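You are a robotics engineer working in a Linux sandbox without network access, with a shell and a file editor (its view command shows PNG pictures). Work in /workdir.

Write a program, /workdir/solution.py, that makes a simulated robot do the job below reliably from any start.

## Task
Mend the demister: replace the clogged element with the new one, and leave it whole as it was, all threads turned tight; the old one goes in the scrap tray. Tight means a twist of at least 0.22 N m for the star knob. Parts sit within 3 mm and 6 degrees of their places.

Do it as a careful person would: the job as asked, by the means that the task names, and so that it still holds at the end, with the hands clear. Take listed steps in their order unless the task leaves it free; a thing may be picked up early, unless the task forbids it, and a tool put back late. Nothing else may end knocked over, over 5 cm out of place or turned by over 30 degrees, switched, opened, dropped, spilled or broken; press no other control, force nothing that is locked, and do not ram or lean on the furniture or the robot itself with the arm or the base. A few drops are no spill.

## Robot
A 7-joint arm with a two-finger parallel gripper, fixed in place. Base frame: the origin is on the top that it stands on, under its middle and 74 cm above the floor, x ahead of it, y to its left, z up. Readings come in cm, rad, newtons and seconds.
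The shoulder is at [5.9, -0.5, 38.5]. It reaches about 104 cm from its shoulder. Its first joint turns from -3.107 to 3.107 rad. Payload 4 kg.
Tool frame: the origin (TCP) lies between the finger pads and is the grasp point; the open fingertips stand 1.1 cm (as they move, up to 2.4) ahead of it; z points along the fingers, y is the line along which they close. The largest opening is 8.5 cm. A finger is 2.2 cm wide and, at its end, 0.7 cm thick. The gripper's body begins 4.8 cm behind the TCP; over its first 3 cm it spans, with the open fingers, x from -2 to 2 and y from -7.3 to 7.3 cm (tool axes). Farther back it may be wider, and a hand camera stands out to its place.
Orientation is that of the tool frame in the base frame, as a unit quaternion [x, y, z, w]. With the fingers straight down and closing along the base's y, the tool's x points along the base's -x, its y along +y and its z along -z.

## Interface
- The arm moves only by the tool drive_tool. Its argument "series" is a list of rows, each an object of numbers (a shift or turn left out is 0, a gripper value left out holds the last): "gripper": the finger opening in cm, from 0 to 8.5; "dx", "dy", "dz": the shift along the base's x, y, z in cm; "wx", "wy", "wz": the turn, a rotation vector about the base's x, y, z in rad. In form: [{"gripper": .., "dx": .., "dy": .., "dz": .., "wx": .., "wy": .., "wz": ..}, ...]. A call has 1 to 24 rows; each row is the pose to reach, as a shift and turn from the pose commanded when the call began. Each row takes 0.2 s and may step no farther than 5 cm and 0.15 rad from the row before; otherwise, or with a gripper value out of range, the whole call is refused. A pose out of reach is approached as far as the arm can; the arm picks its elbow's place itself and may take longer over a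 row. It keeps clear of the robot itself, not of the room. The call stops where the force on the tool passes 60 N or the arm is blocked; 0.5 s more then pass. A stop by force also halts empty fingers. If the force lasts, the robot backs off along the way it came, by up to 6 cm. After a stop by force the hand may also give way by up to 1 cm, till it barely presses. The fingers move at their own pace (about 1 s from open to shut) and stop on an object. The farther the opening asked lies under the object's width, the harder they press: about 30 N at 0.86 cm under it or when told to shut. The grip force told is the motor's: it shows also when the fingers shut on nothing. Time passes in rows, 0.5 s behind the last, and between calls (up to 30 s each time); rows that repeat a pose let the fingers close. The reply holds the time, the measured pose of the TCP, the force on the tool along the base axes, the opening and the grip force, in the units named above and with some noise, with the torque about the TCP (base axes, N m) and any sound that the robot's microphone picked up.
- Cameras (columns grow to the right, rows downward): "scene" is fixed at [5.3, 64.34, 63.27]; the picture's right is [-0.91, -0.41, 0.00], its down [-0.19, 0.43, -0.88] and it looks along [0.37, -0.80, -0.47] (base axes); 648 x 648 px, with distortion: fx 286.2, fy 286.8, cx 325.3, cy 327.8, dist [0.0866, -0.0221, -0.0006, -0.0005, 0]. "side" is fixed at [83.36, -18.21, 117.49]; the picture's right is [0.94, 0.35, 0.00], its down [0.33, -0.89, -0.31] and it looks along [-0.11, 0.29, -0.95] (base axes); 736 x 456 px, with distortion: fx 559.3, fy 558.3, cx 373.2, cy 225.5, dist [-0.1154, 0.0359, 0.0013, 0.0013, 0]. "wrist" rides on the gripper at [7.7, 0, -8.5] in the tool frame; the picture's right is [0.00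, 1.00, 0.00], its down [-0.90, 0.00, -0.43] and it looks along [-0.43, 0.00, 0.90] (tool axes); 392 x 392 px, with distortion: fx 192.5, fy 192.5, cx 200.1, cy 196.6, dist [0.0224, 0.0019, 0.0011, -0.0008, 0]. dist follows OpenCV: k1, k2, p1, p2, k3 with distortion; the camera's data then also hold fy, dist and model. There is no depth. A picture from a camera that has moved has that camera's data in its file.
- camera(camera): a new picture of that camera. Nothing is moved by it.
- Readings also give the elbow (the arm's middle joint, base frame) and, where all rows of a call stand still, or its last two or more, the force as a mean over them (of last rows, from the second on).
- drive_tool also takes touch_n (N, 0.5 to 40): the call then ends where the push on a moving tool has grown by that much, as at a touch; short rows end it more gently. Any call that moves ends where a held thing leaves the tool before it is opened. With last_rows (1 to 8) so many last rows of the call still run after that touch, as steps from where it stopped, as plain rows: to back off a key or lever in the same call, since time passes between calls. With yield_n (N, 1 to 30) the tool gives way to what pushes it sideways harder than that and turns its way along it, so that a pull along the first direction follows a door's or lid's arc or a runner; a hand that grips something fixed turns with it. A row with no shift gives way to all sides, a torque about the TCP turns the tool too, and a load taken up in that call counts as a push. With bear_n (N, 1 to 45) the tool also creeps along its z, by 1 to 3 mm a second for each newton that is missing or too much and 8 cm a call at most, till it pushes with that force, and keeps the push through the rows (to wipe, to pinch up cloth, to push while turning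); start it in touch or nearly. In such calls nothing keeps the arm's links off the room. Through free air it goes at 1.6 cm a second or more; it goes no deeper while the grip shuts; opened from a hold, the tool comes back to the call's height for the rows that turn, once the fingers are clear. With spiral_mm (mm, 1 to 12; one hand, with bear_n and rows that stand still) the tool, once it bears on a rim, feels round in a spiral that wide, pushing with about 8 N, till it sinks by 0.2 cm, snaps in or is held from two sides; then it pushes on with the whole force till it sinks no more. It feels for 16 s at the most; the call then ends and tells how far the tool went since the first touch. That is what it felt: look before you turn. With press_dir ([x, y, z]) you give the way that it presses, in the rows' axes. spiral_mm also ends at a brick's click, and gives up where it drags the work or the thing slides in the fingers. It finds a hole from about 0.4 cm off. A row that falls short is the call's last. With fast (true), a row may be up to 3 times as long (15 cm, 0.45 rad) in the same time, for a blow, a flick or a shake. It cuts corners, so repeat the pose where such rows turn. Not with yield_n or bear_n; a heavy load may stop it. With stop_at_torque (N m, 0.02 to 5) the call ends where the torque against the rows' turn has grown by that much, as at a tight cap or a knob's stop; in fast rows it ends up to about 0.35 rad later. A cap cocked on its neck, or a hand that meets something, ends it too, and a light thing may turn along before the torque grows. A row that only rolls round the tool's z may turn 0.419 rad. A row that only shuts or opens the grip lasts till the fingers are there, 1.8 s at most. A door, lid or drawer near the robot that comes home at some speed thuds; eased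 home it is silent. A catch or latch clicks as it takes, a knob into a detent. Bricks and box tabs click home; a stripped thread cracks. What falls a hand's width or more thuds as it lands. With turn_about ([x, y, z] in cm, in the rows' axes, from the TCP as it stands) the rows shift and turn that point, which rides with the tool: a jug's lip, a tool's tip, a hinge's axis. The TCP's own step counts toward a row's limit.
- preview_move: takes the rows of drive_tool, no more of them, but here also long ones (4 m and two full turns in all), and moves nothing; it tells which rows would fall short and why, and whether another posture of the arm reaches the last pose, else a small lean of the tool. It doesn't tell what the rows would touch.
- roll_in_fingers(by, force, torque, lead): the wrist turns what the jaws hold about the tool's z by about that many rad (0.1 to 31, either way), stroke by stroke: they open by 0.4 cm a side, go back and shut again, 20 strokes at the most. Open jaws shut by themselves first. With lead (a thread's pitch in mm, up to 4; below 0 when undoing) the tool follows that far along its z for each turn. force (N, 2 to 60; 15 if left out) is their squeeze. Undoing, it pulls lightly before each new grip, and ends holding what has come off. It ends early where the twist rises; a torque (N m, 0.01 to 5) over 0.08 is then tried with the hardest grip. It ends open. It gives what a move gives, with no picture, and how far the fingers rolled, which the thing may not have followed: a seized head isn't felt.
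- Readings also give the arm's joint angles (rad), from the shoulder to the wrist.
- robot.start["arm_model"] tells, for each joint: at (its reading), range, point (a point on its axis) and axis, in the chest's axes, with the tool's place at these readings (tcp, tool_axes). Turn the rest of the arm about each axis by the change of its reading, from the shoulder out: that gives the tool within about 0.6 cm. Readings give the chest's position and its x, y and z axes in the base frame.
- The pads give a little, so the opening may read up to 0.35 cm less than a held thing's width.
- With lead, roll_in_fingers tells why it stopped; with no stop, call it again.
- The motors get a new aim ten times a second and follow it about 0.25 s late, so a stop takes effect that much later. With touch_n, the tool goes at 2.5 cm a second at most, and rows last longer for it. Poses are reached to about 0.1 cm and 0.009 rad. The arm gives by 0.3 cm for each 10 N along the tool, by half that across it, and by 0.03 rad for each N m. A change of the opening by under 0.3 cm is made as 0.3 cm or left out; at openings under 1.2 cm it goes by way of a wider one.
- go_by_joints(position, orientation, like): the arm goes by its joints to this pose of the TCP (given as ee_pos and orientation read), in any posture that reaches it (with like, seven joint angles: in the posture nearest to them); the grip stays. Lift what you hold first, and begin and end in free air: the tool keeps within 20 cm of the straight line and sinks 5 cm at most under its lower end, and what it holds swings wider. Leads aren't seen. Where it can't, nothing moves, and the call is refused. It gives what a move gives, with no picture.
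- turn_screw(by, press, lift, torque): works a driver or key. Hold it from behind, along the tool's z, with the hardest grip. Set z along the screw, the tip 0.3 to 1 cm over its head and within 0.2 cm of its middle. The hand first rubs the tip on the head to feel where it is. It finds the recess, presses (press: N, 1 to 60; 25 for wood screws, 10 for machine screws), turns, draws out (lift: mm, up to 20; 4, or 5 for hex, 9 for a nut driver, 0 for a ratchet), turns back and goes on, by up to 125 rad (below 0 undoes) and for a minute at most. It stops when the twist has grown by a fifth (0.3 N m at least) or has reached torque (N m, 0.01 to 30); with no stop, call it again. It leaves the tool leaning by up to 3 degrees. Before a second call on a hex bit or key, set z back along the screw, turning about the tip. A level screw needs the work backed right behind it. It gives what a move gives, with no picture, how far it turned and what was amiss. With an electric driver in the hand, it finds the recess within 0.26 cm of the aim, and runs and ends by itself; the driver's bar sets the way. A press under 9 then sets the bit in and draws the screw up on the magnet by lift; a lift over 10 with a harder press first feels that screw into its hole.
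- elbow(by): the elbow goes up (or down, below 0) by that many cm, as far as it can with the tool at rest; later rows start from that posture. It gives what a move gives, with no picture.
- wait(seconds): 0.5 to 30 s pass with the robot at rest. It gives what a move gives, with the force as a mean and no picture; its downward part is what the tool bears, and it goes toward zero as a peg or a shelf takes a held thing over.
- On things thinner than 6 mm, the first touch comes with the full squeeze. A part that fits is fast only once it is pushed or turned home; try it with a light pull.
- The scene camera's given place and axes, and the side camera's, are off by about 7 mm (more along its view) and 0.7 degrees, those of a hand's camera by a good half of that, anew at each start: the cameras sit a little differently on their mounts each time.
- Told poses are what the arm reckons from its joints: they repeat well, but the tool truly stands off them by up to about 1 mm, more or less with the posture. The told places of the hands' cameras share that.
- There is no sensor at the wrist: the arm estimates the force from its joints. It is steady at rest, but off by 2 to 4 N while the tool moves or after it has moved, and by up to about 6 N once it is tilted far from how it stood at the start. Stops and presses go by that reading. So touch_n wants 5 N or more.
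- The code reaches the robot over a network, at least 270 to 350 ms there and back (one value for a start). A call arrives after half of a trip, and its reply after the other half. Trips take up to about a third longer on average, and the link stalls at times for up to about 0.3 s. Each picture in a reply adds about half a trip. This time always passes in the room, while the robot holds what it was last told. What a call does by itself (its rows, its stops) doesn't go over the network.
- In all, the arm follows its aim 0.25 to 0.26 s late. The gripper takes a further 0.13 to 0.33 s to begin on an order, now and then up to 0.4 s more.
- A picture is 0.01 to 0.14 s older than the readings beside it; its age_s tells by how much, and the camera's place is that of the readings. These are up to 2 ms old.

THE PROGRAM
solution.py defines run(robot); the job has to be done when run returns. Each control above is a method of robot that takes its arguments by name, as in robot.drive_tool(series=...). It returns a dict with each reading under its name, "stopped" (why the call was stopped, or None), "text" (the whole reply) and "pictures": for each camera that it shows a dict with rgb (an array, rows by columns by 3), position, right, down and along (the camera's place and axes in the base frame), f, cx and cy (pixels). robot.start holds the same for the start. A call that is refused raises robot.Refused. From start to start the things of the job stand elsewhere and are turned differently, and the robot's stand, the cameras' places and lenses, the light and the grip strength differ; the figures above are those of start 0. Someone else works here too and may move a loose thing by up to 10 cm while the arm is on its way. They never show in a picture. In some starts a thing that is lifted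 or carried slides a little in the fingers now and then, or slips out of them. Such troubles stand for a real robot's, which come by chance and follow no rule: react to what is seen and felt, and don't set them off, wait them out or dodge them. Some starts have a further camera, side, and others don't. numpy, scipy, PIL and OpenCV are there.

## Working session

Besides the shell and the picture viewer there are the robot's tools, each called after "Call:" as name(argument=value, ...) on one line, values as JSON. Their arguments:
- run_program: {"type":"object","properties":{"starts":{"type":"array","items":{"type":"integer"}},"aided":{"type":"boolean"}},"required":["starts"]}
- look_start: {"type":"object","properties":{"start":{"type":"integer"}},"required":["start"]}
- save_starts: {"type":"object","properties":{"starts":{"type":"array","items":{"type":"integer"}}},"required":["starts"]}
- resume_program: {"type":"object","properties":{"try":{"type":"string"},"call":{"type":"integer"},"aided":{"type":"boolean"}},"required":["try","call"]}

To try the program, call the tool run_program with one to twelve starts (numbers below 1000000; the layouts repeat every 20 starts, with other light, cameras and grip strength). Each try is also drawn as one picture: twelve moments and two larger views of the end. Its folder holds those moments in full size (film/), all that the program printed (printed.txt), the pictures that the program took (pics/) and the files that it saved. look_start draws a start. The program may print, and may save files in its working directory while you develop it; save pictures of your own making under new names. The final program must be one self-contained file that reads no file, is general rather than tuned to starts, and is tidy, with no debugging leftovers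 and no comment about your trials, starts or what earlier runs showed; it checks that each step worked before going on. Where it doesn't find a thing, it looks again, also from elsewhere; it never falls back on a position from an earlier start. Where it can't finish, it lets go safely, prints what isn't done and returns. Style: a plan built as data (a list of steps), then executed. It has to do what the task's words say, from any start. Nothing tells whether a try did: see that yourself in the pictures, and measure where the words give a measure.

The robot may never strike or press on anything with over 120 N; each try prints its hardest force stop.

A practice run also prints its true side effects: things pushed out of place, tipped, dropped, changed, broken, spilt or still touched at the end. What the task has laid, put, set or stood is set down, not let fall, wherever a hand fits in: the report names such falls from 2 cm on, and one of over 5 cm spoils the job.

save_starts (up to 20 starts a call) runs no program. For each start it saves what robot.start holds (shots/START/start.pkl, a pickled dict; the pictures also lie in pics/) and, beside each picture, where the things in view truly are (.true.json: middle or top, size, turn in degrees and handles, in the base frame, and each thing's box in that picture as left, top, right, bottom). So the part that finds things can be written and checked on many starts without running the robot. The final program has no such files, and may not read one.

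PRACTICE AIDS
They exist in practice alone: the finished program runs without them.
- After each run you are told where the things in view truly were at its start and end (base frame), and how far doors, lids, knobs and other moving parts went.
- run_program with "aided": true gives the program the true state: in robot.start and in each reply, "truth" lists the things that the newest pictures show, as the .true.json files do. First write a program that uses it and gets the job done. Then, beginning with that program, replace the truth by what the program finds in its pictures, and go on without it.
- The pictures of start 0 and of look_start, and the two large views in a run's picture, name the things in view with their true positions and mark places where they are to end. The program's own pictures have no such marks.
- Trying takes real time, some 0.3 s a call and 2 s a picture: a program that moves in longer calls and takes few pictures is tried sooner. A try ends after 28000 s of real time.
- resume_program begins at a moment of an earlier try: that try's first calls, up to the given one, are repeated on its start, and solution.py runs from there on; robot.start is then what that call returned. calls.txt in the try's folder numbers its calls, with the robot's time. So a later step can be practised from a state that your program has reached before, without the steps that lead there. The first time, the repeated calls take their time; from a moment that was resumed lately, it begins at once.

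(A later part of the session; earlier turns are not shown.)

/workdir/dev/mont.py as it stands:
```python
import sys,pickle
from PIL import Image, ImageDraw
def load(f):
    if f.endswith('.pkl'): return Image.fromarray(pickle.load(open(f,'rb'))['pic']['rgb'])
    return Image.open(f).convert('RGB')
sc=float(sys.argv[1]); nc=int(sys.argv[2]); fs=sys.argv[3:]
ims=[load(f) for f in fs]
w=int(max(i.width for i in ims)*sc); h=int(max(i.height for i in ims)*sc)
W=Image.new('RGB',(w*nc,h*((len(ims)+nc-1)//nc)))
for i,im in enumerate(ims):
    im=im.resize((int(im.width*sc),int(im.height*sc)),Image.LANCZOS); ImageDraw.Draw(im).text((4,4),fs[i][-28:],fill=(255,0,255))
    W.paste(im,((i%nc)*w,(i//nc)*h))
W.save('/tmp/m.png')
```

```bash
cd /workdir/runs; ls; cat $(ls -d */ | tail -1)/printed.txt | cut -c1-600
```

```text
002_start0
003_start0
s t 221.5 p [60.06 19.01 17.64] rv [ 0.003  0.003 -0.   ] yaw -2.632 q7 2.817 F [-1.2, 0.1, -0.1] T [0.05, -0.17, -0.01] gap 4.17 29.4 stop None []
up t 223.4 p [60.   18.97 24.04] rv [ 0.003  0.003 -0.   ] yaw -2.632 q7 2.861 F [-0.6, -0.3, -1.7] T [0.08, -0.12, -0.02] gap 4.17 29.0 stop None []
turned t 229.9 p [60.02 18.95 24.01] rv [ 0.002  0.002 -0.   ] yaw 0.342 q7 -0.03 F [-0.5, -0.1, -0.3] T [0.08, -0.09, 0.03] gap 4.17 29.3 stop None []
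kheld [('element', [85.9, 12.0, 3.0], [4.6, 4.6, 6.0], [0.0, 6.0], 0), ('filter hood', [60.0, 19.0, 9.5], [6.0, 6.0, 9.7], [4.6, 14.3], 0), ('star knob', [60.0, 18.9, 23.3], [4.2, 4.2, 2.7], [21.9, 24.6], 0), ('scrap tray', None, [14.0, 11.0], None, None), ('scrap tray', [29.0, 21.0, 2.0], [15.0, 12.0, 4.0], [0.0, 4.0], 0), ('leaflet', [89.2, 45.5, 13.3], [42.0, 19.3, 26.5], [0.0, 26.5], 0)]
low t 234.9 p [48.03  4.99  3.97] rv [-0.004 -0.001  0.   ] yaw 0.344 q7 0.14 F [-1.2, -0.9, 1.1] T [0.14, -0.27, 0.03] gap 4.17 29.2 stop None []
touch t 237.2 p [48.03  5.01  2.24] rv [-0.004 -0.001  0.   ] yaw 0.342 q7 0.138 F [-2.1, 0.6, 0.8] T [-0.04, -0.33, 0.03] gap 4.17 29.4 stop stopped in row 7: the force on the tool changed by as much as was asked; the commanded pose now lies on the row's line, as far along as the tool got []
t: 237.2
ee_pos: [48.03, 5.01, 2.24]
orientation: [0.985, 0.17, 0.0, 0.002]
wrist_force: [-2.1, 0.6, 0.8]
wrist_torque: [-0.04, -0.33, 0.03]
finger_gap: 4.17
grasp_force: 29.4
joint angles: [0.099, 0.935, -0.026, 1.934, 0.093, 0.272, 0.138]
elbow: [39.79, 2.79, 63.4]
joints allow a turn about the tool's z of: [4.363, -4.014]
chest position: [0.0, 0.0, 38.45]
chest axes: [[1.0, 0.0, 0.0], [0.0, 1.0, 0.0], [0.0, 0.0, 1.0]]
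stopped in row 7: the force on the tool changed by as much as was asked; the commanded pose now lies on the row's line, as far along as the tool got
kpark [('element', [85.9, 12.0, 3.0], [4.6, 4.6, 6.0], [0.0, 6.0], 0), ('filter hood', [60.0, 19.0, 9.5], [6.0, 6.0, 9.7], [4.6, 14.3], 0), ('star knob', [48.0, 5.0, 1.4], [4.2, 4.2, 2.7], [0.0, 2.7], 0), ('scrap tray', None, [14.0, 11.0], None, None), ('scrap tray', [29.0, 21.0, 2.0], [15.0, 12.0, 4.0], [0.0, 4.0], 0)]
hood24 [('element', [85.9, 12.0, 3.0], [4.6, 4.6, 6.0], [0.0, 6.0], 0), ('filter hood', [60.0, 19.0, 9.5], [6.0, 6.0, 9.7], [4.6, 14.3], 0), ('star knob', [48.0, 5.0, 1.4], [4.2, 4.2, 2.7], [0.0, 2.7], 0), ('scrap tray', None, [14.0, 11.0], None, None), ('scrap tray', [29.0, 21.0, 2.0], [15.0, 12.0, 4.0], [0.0, 4.0], 0), ('leaflet', [89.2, 45.5, 13.3], [42.0, 19.3, 26.5], [0.0, 26.5], 0)]
hood18 [('element', [85.9, 12.0, 3.0], [4.6, 4.6, 6.0], [0.0, 6.0], 0), ('filter hood', [60.0, 19.0, 9.5], [6.0, 6.0, 9.7], [4.6, 14.3], 0), ('star knob', [48.0, 5.0, 1.4], [4.2, 4.2, 2.7], [0.0, 2.7], 0), ('scrap tray', None, [14.0, 11.0], None, None), ('scrap tray', [29.0, 21.0, 2.0], [15.0, 12.0, 4.0], [0.0, 4.0], 0), ('leaflet', [89.2, 45.5, 13.3], [42.0, 19.3, 26.5], [0.0, 26.5], 0)]
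hood t 249.6 p [60.06 19.02 11.47] rv [-0.006 -0.003 -0.   ] yaw 0.344 q7 -0.051 F [0.4, -0.2, -1.1] T [-0.02, 0.01, 0.03] gap 8.49 0.2 stop None []
hood11 [('element', [85.9, 12.0, 3.0], [4.6, 4.6, 6.0], [0.0, 6.0], 0), ('filter hood', [60.0, 19.0, 9.5], [6.0, 6.0, 9.7], [4.6, 14.3], 0), ('star knob', [48.0, 5.0, 1.4], [4.2, 4.2, 2.7], [0.0, 2.7], 0), ('scrap tray', None, [14.0, 11.0], None, None), ('scrap tray', [29.0, 21.0, 2.0], [15.0, 12.0, 4.0], [0.0, 4.0], 0), ('leaflet', [89.2, 45.5, 13.3], [42.0, 19.3, 26.5], [0.0, 26.5], 0)]
gr t 253.1 p [60.06 18.97 11.57] rv [ 0.004 -0.001  0.   ] yaw 0.344 q7 -0.044 F [-0.4, -0.4, -1.3] T [0.09, -0.09, 0.01] gap 5.97 23.2 stop None []
up t 255.8 p [59.99 19.01 24.96] rv [-0.004 -0.003 -0.   ] yaw 0.344 q7 -0.04 F [0.7, 0.2, -1.8] T [0.03, -0.05, -0.1] gap 5.97 23.4 stop None []
hoodup [('element', [85.9, 12.0, 3.0], [4.6, 4.6, 6.0], [0.0, 6.0], 0), ('baffle disc', [60.0, 19.0, 11.4], [4.6, 4.6, 1.6], [10.6, 12.2], 0), ('filter hood', [60.0, 18.9, 22.8], [6.0, 6.0, 9.7], [18.0, 27.7], 1), ('star knob', [48.0, 5.0, 1.4], [4.2, 4.2, 2.7], [0.0, 2.7], 0), ('clogged element', [60.0, 19.0, 7.6], [4.6, 4.6, 6.0], [4.6, 10.6], 0), ('scrap tray', None, [14.0, 11.0], None, None), ('scrap tray', [29.0, 21.0, 2.0], [15.0, 12.0, 4.0], [0.0, 4.0], 0), ('leaflet', [89.2, 45.5, 13.3], [42.0, 19.3, 26.5], [0.0, 26.5], 0)]
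hoodaway [('element', [85.9, 12.0, 3.0], [4.6, 4.6, 6.0], [0.0, 6.0], 0), ('baffle disc', [60.0, 19.0, 11.4], [4.6, 4.6, 1.6], [10.6, 12.2], 0), ('filter hood', [60.0, 3.0, 22.9], [6.0, 6.0, 9.7], [18.0, 27.8], 0), ('star knob', [48.0, 5.0, 1.4], [4.2, 4.2, 2.7], [0.0, 2.7], 0), ('clogged element', [60.0, 19.0, 7.6], [4.6, 4.6, 6.0], [4.6, 10.6], 0), ('scrap tray', None, [14.0, 11.0], None, None), ('scrap tray', [29.0, 21.0, 2.0], [15.0, 12.0, 4.0], [0.0, 4.0], 0)]
touch t 264.3 p [60.    2.94  6.97] rv [-0.     0.002 -0.   ] yaw 0.338 q7 0.223 F [-0.3, -0.4, 0.9] T [0.14, -0.03, 0.01] gap 5.97 23.6 stop stopped in row 8: the force on the tool changed by as much as was asked; the commanded pose now lies on the row's line, as far along as the tool got []
t: 264.3
ee_pos: [60.0, 2.94, 6.97]
orientation: [0.986, 0.168, -0.001, 0.0]
wrist_force: [-0.3, -0.4, 0.9]
wrist_torque: [0.14, -0.03, 0.01]
finger_gap: 5.97
grasp_force: 23.6
joint angles: [0.017, 0.965, -0.061, 1.504, 0.08, 0.675, 0.223]
elbow: [40.58, -0.01, 62.5]
joints allow a turn about the tool's z of: [4.189, -3.491]
chest position: [0.0, 0.0, 38.45]
chest axes: [[1.0, 0.0, 0.0], [0.0, 1.0, 0.0], [0.0, 0.0, 1.0]]
stopped in row 8: the force on the tool changed by as much as was asked; the commanded pose now lies on the row's line, as far along as the tool got
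hpark [('element', [85.9, 12.0, 3.0], [4.6, 4.6, 6.0], [0.0, 6.0], 0), ('baffle disc', [60.0, 19.0, 11.4], [4.6, 4.6, 1.6], [10.6, 12.2], 0), ('filter hood', [60.0, 2.9, 4.9], [6.0, 6.0, 9.7], [0.0, 9.7], 0), ('star knob', [48.0, 5.0, 1.4], [4.2, 4.2, 2.7], [0.0, 2.7], 0), ('clogged element', [60.0, 19.0, 7.6], [4.6, 4.6, 6.0], [4.6, 10.6], 0), ('scrap tray', None, [14.0, 11.0], None, None), ('scrap tray', [29.0, 21.0, 2.0], [15.0, 12.0, 4.0], [0.0, 4.0], 0)]
in24 [('element', [85.9, 12.0, 3.0], [4.6, 4.6, 6.0], [0.0, 6.0], 0), ('baffle disc', [60.0, 19.0, 11.4], [4.6, 4.6, 1.6], [10.6, 12.2], 0), ('filter hood', [60.0, 2.9, 4.9], [6.0, 6.0, 9.7], [0.0, 9.7], 0), ('star knob', [48.0, 5.0, 1.4], [4.2, 4.2, 2.7], [0.0, 2.7], 0), ('clogged element', [60.0, 19.0, 7.6], [4.6, 4.6, 6.0], [4.6, 10.6], 0), ('scrap tray', None, [14.0, 11.0], None, None), ('scrap tray', [29.0, 21.0, 2.0], [15.0, 12.0, 4.0], [0.0, 4.0], 0), ('leaflet', [89.2, 45.5, 13.3], [42.0, 19.3, 26.5], [0.0, 26.5], 0)]
in17 [('element', [85.9, 12.0, 3.0], [4.6, 4.6, 6.0], [0.0, 6.0], 0), ('baffle disc', [60.0, 19.0, 11.4], [4.6, 4.6, 1.6], [10.6, 12.2], 0), ('filter hood', [60.0, 2.9, 4.9], [6.0, 6.0, 9.7], [0.0, 9.7], 0), ('star knob', [48.0, 5.0, 1.4], [4.2, 4.2, 2.7], [0.0, 2.7], 0), ('clogged element', [60.0, 19.0, 7.6], [4.6, 4.6, 6.0], [4.6, 10.6], 0), ('scrap tray', None, [14.0, 11.0], None, None), ('scrap tray', [29.0, 21.0, 2.0], [15.0, 12.0, 4.0], [0.0, 4.0], 0), ('leaflet', [89.2, 45.5, 13.3], [42.0, 19.3, 26.5], [0.0, 26.5], 0)]
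in13 [('element', [85.9, 12.0, 3.0], [4.6, 4.6, 6.0], [0.0, 6.0], 0), ('baffle disc', [60.0, 19.0, 11.4], [4.6, 4.6, 1.6], [10.6, 12.2], 0), ('filter hood', [60.0, 2.9, 4.9], [6.0, 6.0, 9.7], [0.0, 9.7], 0), ('star knob', [48.0, 5.0, 1.4], [4.2, 4.2, 2.7], [0.0, 2.7], 0), ('clogged element', [60.0, 19.0, 7.6], [4.6, 4.6, 6.0], [4.6, 10.6], 0), ('scrap tray', None, [14.0, 11.0], None, None), ('scrap tray', [29.0, 21.0, 2.0], [15.0, 12.0, 4.0], [0.0, 4.0], 0), ('leaflet', [89.2, 45.5, 13.3], [42.0, 19.3, 26.5], [0.0, 26.5], 0)]
top [('element', [85.9, 12.0, 3.0], [4.6, 4.6, 6.0], [0.0, 6.0], 0), ('baffle disc', [60.0, 19.0, 11.4], [4.6, 4.6, 1.6], [10.6, 12.2], 0), ('filter hood', [60.0, 2.9, 4.9], [6.0, 6.0, 9.7], [0.0, 9.7], 0), ('star knob', [48.0, 5.0, 1.4], [4.2, 4.2, 2.7], [0.0, 2.7], 0), ('clogged element', [60.0, 19.0, 7.6], [4.6, 4.6, 6.0], [4.6, 10.6], 0), ('scrap tray', None, [14.0, 11.0], None, None), ('scrap tray', [29.0, 21.0, 2.0], [15.0, 12.0, 4.0], [0.0, 4.0], 0)]
obl [('element', [85.9, 12.0, 3.0], [4.6, 4.6, 6.0], [0.0, 6.0], 0), ('baffle disc', [60.0, 19.0, 11.4], [4.6, 4.6, 1.6], [10.6, 12.2], 0), ('filter hood', [60.0, 2.9, 4.9], [6.0, 6.0, 9.7], [0.0, 9.7], 0), ('star knob', [48.0, 5.0, 1.4], [4.2, 4.2, 2.7], [0.0, 2.7], 0), ('clogged element', [60.0, 19.0, 7.6], [4.6, 4.6, 6.0], [4.6, 10.6], 0), ('scrap tray', None, [14.0, 11.0], None, None), ('leaflet', [89.2, 45.5, 13.3], [42.0, 19.3, 26.5], [0.0, 26.5], 0), ('scrap tray', [29.0, 21.0, 2.0], [15.0, 12.0, 4.0], [0.0, 4.0], 0)]
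```

```bash
cd /workdir/runs/003_start0; python3 /workdir/dev/mont.py 1.4 4 kheldwrist.pkl kparkwrist.pkl hood24wrist.pkl hood18wrist.pkl hood11wrist.pkl hoodupwrist.pkl hoodawaywrist.pkl hparkwrist.pkl in24wrist.pkl in17wrist.pkl in13wrist.pkl oblwrist.pkl
```

```text
(no output)
```

View /tmp/m.png

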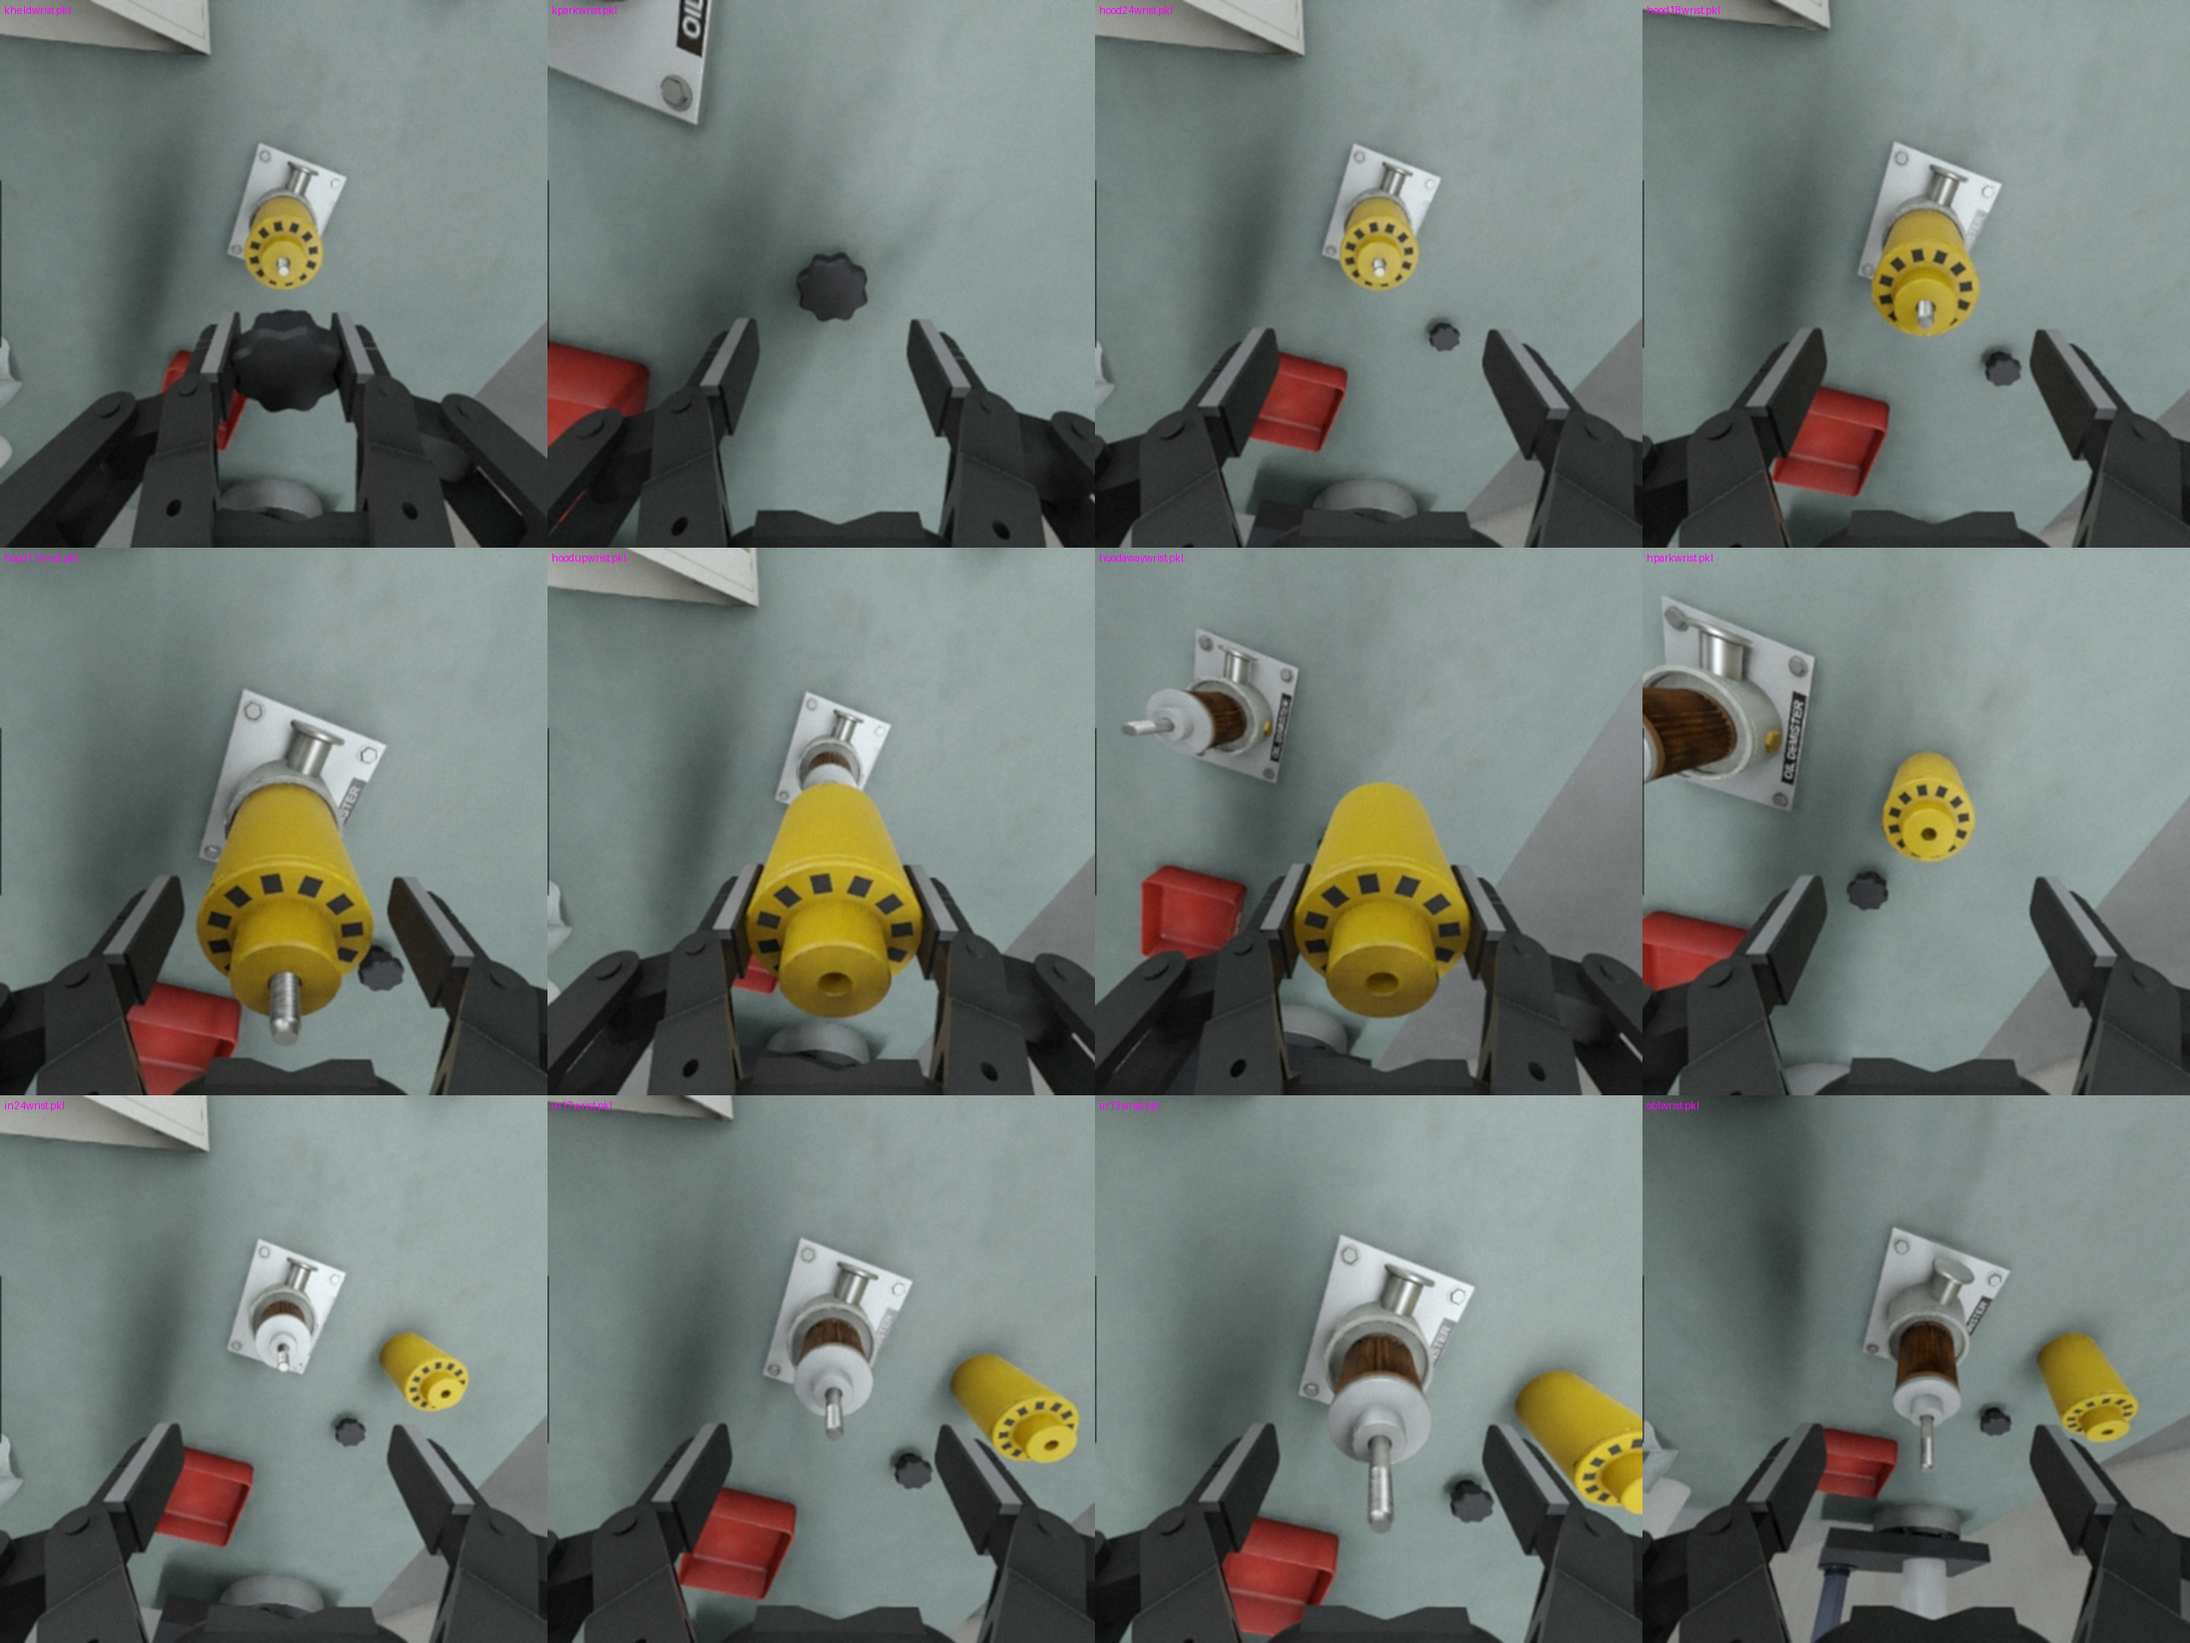

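```bash
cd /workdir/dev; cat > vis.py <<'EOF'
import numpy as np, cv2, pickle
from PIL import Image
def project(pic,P):
    P=np.asarray(P,float); d=P-pic['position']
    z=d@pic['along']; x=d@pic['right']/z; y=d@pic['down']/z
    k1,k2,p1,p2,k3=pic.get('dist',[0]*5); r2=x*x+y*y; g=1+k1*r2+k2*r2**2+k3*r2**3
    return np.stack([pic['f']*(x*g+2*p1*x*y+p2*(r2+2*x*x))+pic['cx'],pic.get('fy',pic['f'])*(y*g+p1*(r2+2*y*y)+2*p2*x*y)+pic['cy']],-1)
def circ(c,r,z,n=90):
    a=np.linspace(0,2*np.pi,n,endpoint=False); return np.stack([c[0]+r*np.cos(a),c[1]+r*np.sin(a),np.full(n,z)],1)
def overlay(pic,pts,box,sc=5):
    x0,y0,x1,y1=box
    im=cv2.resize(pic['rgb'][y0:y1,x0:x1],None,fx=sc,fy=sc,interpolation=cv2.INTER_CUBIC)
    cols=[(255,0,0),(0,255,0),(0,80,255),(255,0,255),(0,255,255),(255,128,0),(255,255,255)]
    for i,P in enumerate(pts):
        for u,v in project(pic,P): cv2.circle(im,(int((u-x0+.5)*sc),int((v-y0+.5)*sc)),1,cols[i%7],-1)
    return im
def L(f): return pickle.load(open(f,'rb'))
def save(ims,f='/tmp/m.png'):
    h=max(i.shape[0] for i in ims)
    Image.fromarray(np.hstack([np.pad(i,((0,h-i.shape[0]),(0,0),(0,0))) for i in ims])).save(f)
EOF
python3 -c "
from vis import *
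d='../runs/003_start0/'
c=(60,19)
a=L(d+'hood11wrist.pkl')['pic'];b=L(d+'in13wrist.pkl')['pic'];e=L(d+'oblwrist.pkl')['pic'];k=L('../runs/002_start0/a16.pkl')['pic']
save([overlay(a,[circ(c,3,12.5),circ(c,1.6,14.3),circ(c,.4,15.8),circ(c,3,4.6),circ(c,3.6,5.2),circ(c,1.6,12.5)],(130,140,280,370),4),
overlay(b,[circ(c,2.3,10.9),circ(c,1.1,12.2),circ(c,.4,15.8),circ(c,2.3,4.6),circ(c,3.6,5.2)],(140,130,270,330),4),
overlay(e,[circ(c,2.3,10.9),circ(c,1.1,12.2),circ(c,.4,15.8),circ(c,2.3,4.6),circ(c,3.6,5.2)],(160,120,250,280),5),
overlay(k,[circ(c,2.1,17),circ(c,2.1,15.8),circ(c,3,12.5),circ(c,1.6,14.3)],(150,140,260,310),5)])
"
```

```text
(no output)
```

View /tmp/m.png

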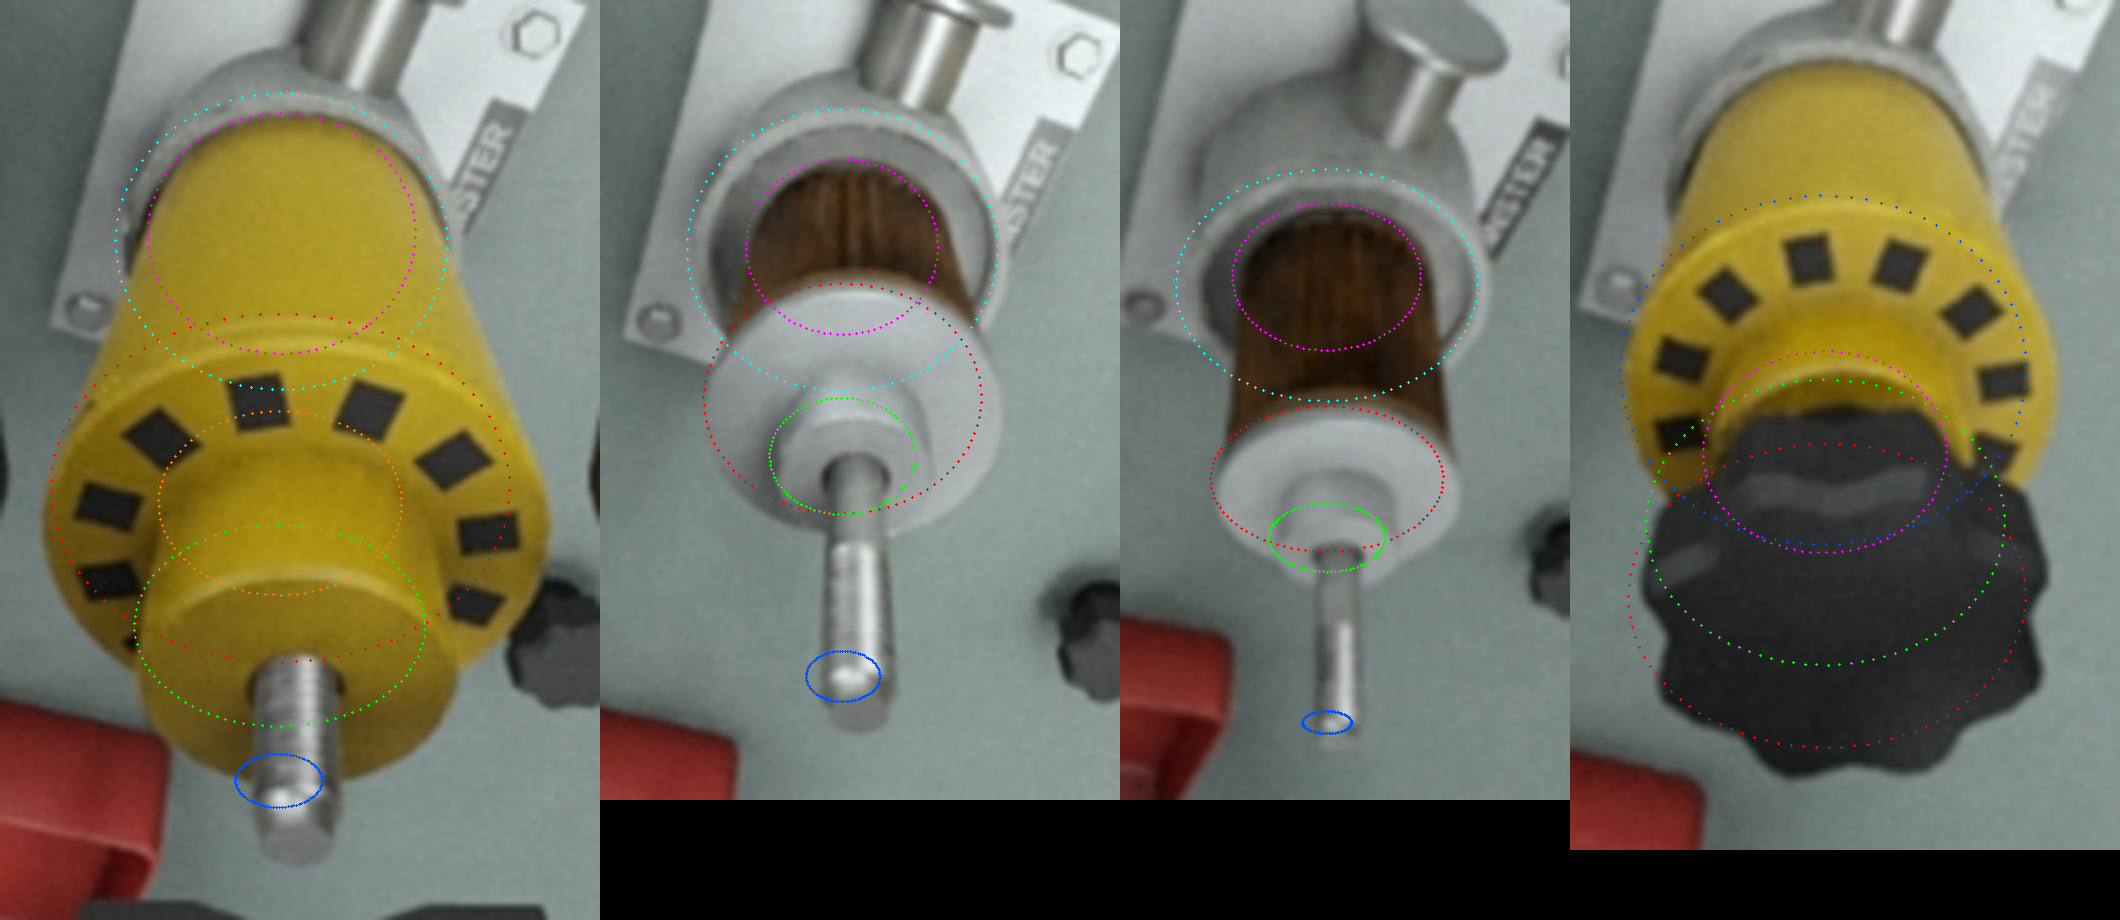

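```bash
cd /workdir/dev; cat > cal0.py <<'EOF'
from vis import *
from scipy import ndimage as ndi
from scipy.optimize import least_squares
from scipy.spatial.transform import Rotation as Rot
def vents(rgb):
    f=rgb.astype(float); yel=(f[...,0]+f[...,1])/2-f[...,2]
    m=(yel>0.45*f.max(2))&(yel>20)
    holes=ndi.binary_fill_holes(m)&~m
    lab,n=ndi.label(holes); out=[]
    for i,sl in enumerate(ndi.find_objects(lab)):
        b=lab==i+1
        if b.sum()<5 or f[b].mean()>90: continue
        w=ndi.binary_dilation(b,iterations=2); ring=ndi.binary_dilation(w)&~w
        ref=np.median(f[...,0][ring]); lo=f[...,0][b].min()
        wt=np.clip(((ref-f[...,0])/(ref-lo)-.25)/.5,0,1)*w
        y,x=ndi.center_of_mass(wt); out.append((x,y,wt.sum()))
    return np.array(out)
def fix(pic,c):
    A=np.array([pic['right'],pic['down'],pic['along']]).T
    B=A@Rot.from_rotvec(c[3:]).as_matrix()
    return dict(pic,position=pic['position']+A@c[:3],right=B[:,0],down=B[:,1],along=B[:,2])
if __name__=='__main__':
    fs=['002_start0/'+n for n in 'a30 a21 a16 r0 r1 r2'.split()]+['003_start0/'+n+'wrist' for n in 'kheld hood24 hood18 hood11'.split()]
    pics=[L('../runs/'+f+'.pkl')['pic'] for f in fs]; V=[vents(p['rgb']) for p in pics]
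    print([len(v) for v in V])
    def res(x):
        a=x[8]+np.arange(12)*np.pi/6
        P=np.stack([x[6]+x[9]*np.cos(a),x[7]+x[9]*np.sin(a),np.full(12,x[10])],1); r=[]
        for p,v in zip(pics,V):
            if not len(v): continue
            uv=project(fix(p,x[:6]),P); d=v[:,None,:2]-uv[None]; j=np.linalg.norm(d,axis=2).argmin(1)
            r.append(d[np.arange(len(v)),j].ravel())
        return np.concatenate(r+[x[:3]/4,x[3:6]/.07])
    for ph in (0,.26):
        s=least_squares(res,[0,0,0,0,0,0,60,19,ph,2.4,12.6],loss='soft_l1',f_scale=.5)
        print(s.cost,np.round(s.x,4),np.median(abs(s.fun)))
EOF
python3 cal0.py
```

```text
[1, 6, 7, 3, 7, 8, 5, 3, 8, 8]
1.7528745435224344 [-2.20900e-01  3.71800e-01  1.95400e-01  7.90000e-03 -3.00000e-03
 -9.20000e-03  5.99946e+01  1.90325e+01  5.30000e-03  2.23730e+00
  1.35364e+01] 0.10257851502139204
1.752874543400695 [-2.20900e-01  3.71800e-01  1.95400e-01  7.90000e-03 -3.00000e-03
 -9.20000e-03  5.99946e+01  1.90325e+01  5.28900e-01  2.23730e+00
  1.35365e+01] 0.10257824464180487
```

```bash
cd /workdir/dev; python3 -c "
from cal0 import *
d='../runs/003_start0/'
c=(60,19.03); C=np.array([-.2209,.3718,.1954,.0079,-.003,-.0092])
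a=L(d+'hood11wrist.pkl')['pic'];b=L(d+'in13wrist.pkl')['pic'];e=L(d+'oblwrist.pkl')['pic'];k=L('../runs/002_start0/a16.pkl')['pic']
a,b,e,k=[fix(p,C) for p in (a,b,e,k)]
save([overlay(a,[circ(c,3,12.8),circ(c,1.6,14.3),circ(c,.4,15.8),circ(c,3,4.6),circ(c,3.6,5.2),circ(c,1.6,12.8)],(130,140,280,370),4),
overlay(b,[circ(c,2.3,10.9),circ(c,1.1,12.2),circ(c,.4,15.8),circ(c,2.3,4.6),circ(c,3.6,5.2)],(140,130,270,330),4),
overlay(e,[circ(c,2.3,10.9),circ(c,1.1,12.2),circ(c,.4,15.8),circ(c,2.3,4.6),circ(c,3.6,5.2)],(160,120,250,280),5),
overlay(k,[circ(c,2.1,17),circ(c,2.1,15.8),circ(c,3,12.8),circ(c,1.6,14.3)],(150,140,260,310),5)])
"
```

```text
(no output)
```

View /tmp/m.png

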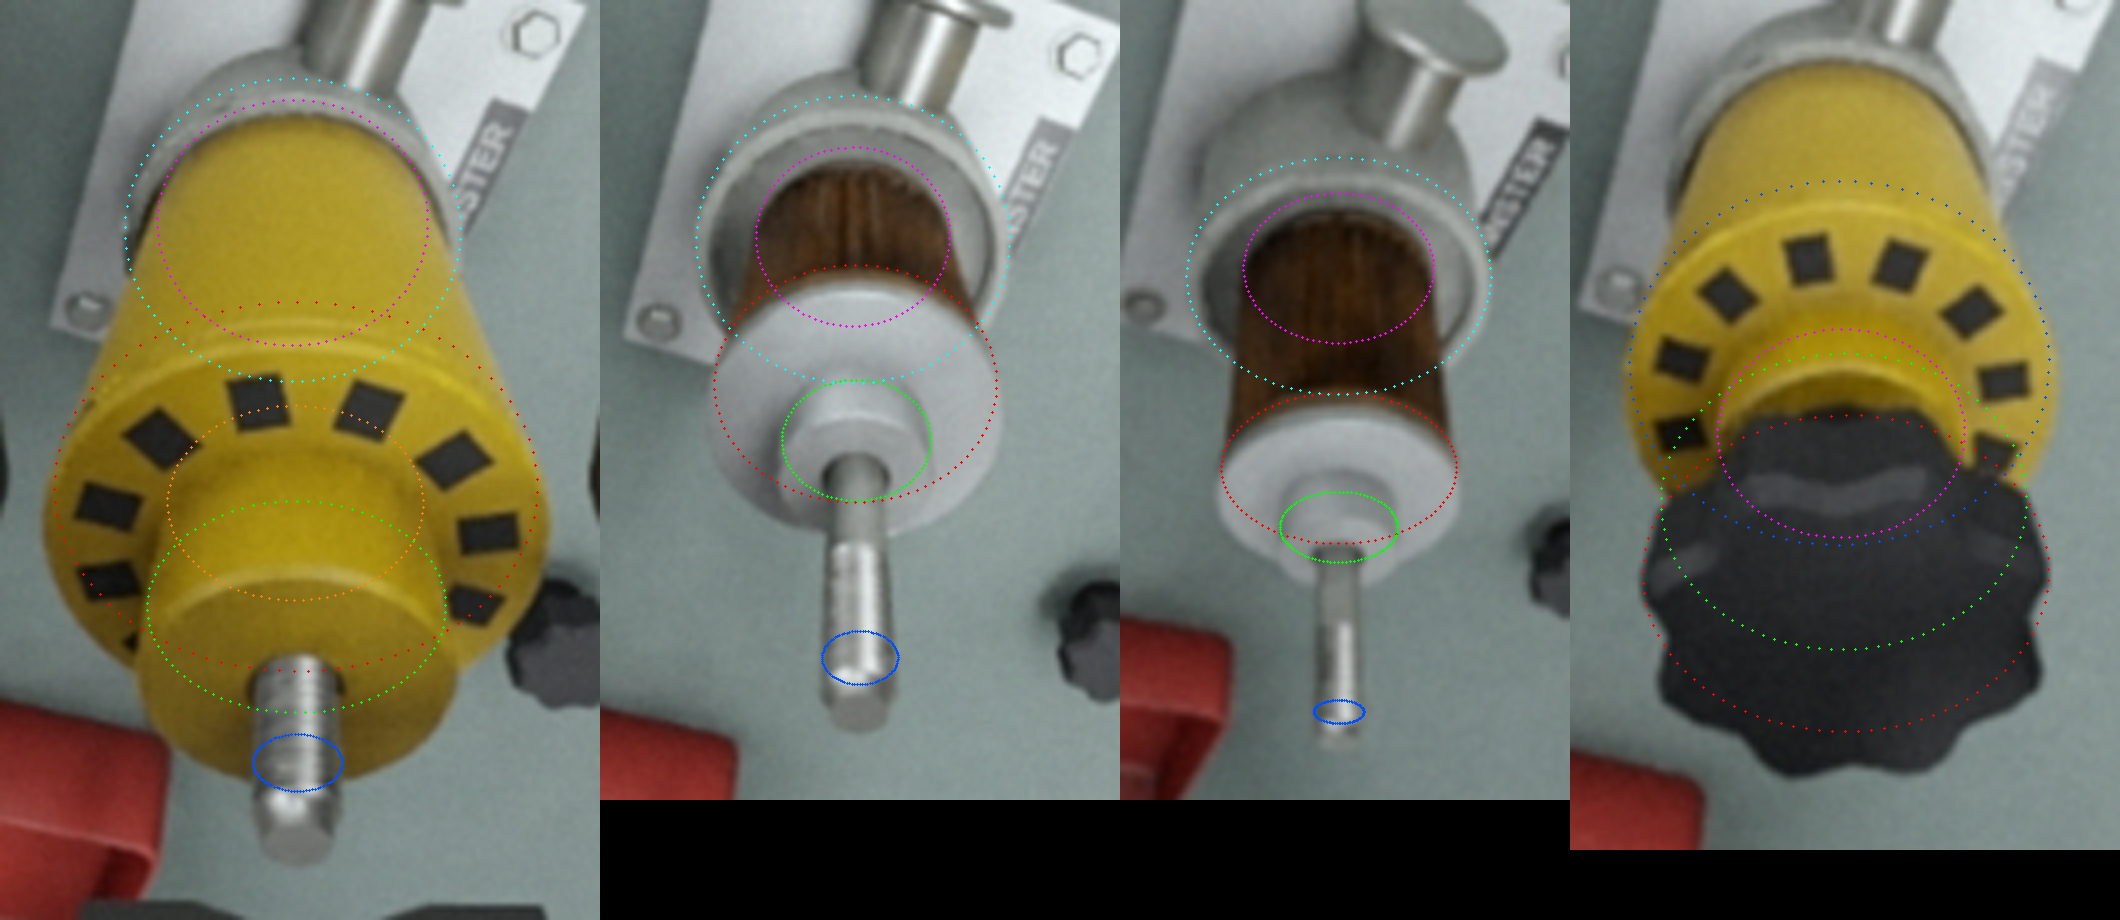

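```bash
cd /workdir/dev; python3 -c "
from cal0 import *
d='../runs/003_start0/'
c=(60,19.03); C=np.array([-.2209,.3718,.1954,.0079,-.003,-.0092])
dz=0.74; C[1]+=-dz*.4322; C[2]+=dz*.9018; print(C)
a=L(d+'hood11wrist.pkl')['pic'];b=L(d+'in13wrist.pkl')['pic'];e=L(d+'oblwrist.pkl')['pic'];k=L('../runs/002_start0/a16.pkl')['pic']
a,b,e,k=[fix(p,C) for p in (a,b,e,k)]
save([overlay(a,[circ(c,3,12.5),circ(c,1.6,14.3),circ(c,.3,15.8),circ(c,3,4.6),circ(c,3.6,5.2),circ(c,1.6,12.8),circ(c,.5,14.3)],(130,140,280,370),4),
overlay(b,[circ(c,2.3,10.9),circ(c,1.1,12.2),circ(c,.3,15.8),circ(c,2.3,4.6),circ(c,3.6,5.2)],(140,130,270,330),4),
overlay(e,[circ(c,2.3,10.9),circ(c,1.1,12.2),circ(c,.3,15.8),circ(c,2.3,4.6),circ(c,3.6,5.2)],(160,120,250,280),5),
overlay(k,[circ(c,2.1,17),circ(c,2.1,15.8),circ(c,3,12.5),circ(c,1.6,14.3)],(150,140,260,310),5)])
"
```

```text
[-0.2209    0.051972  0.862732  0.0079   -0.003    -0.0092  ]
```

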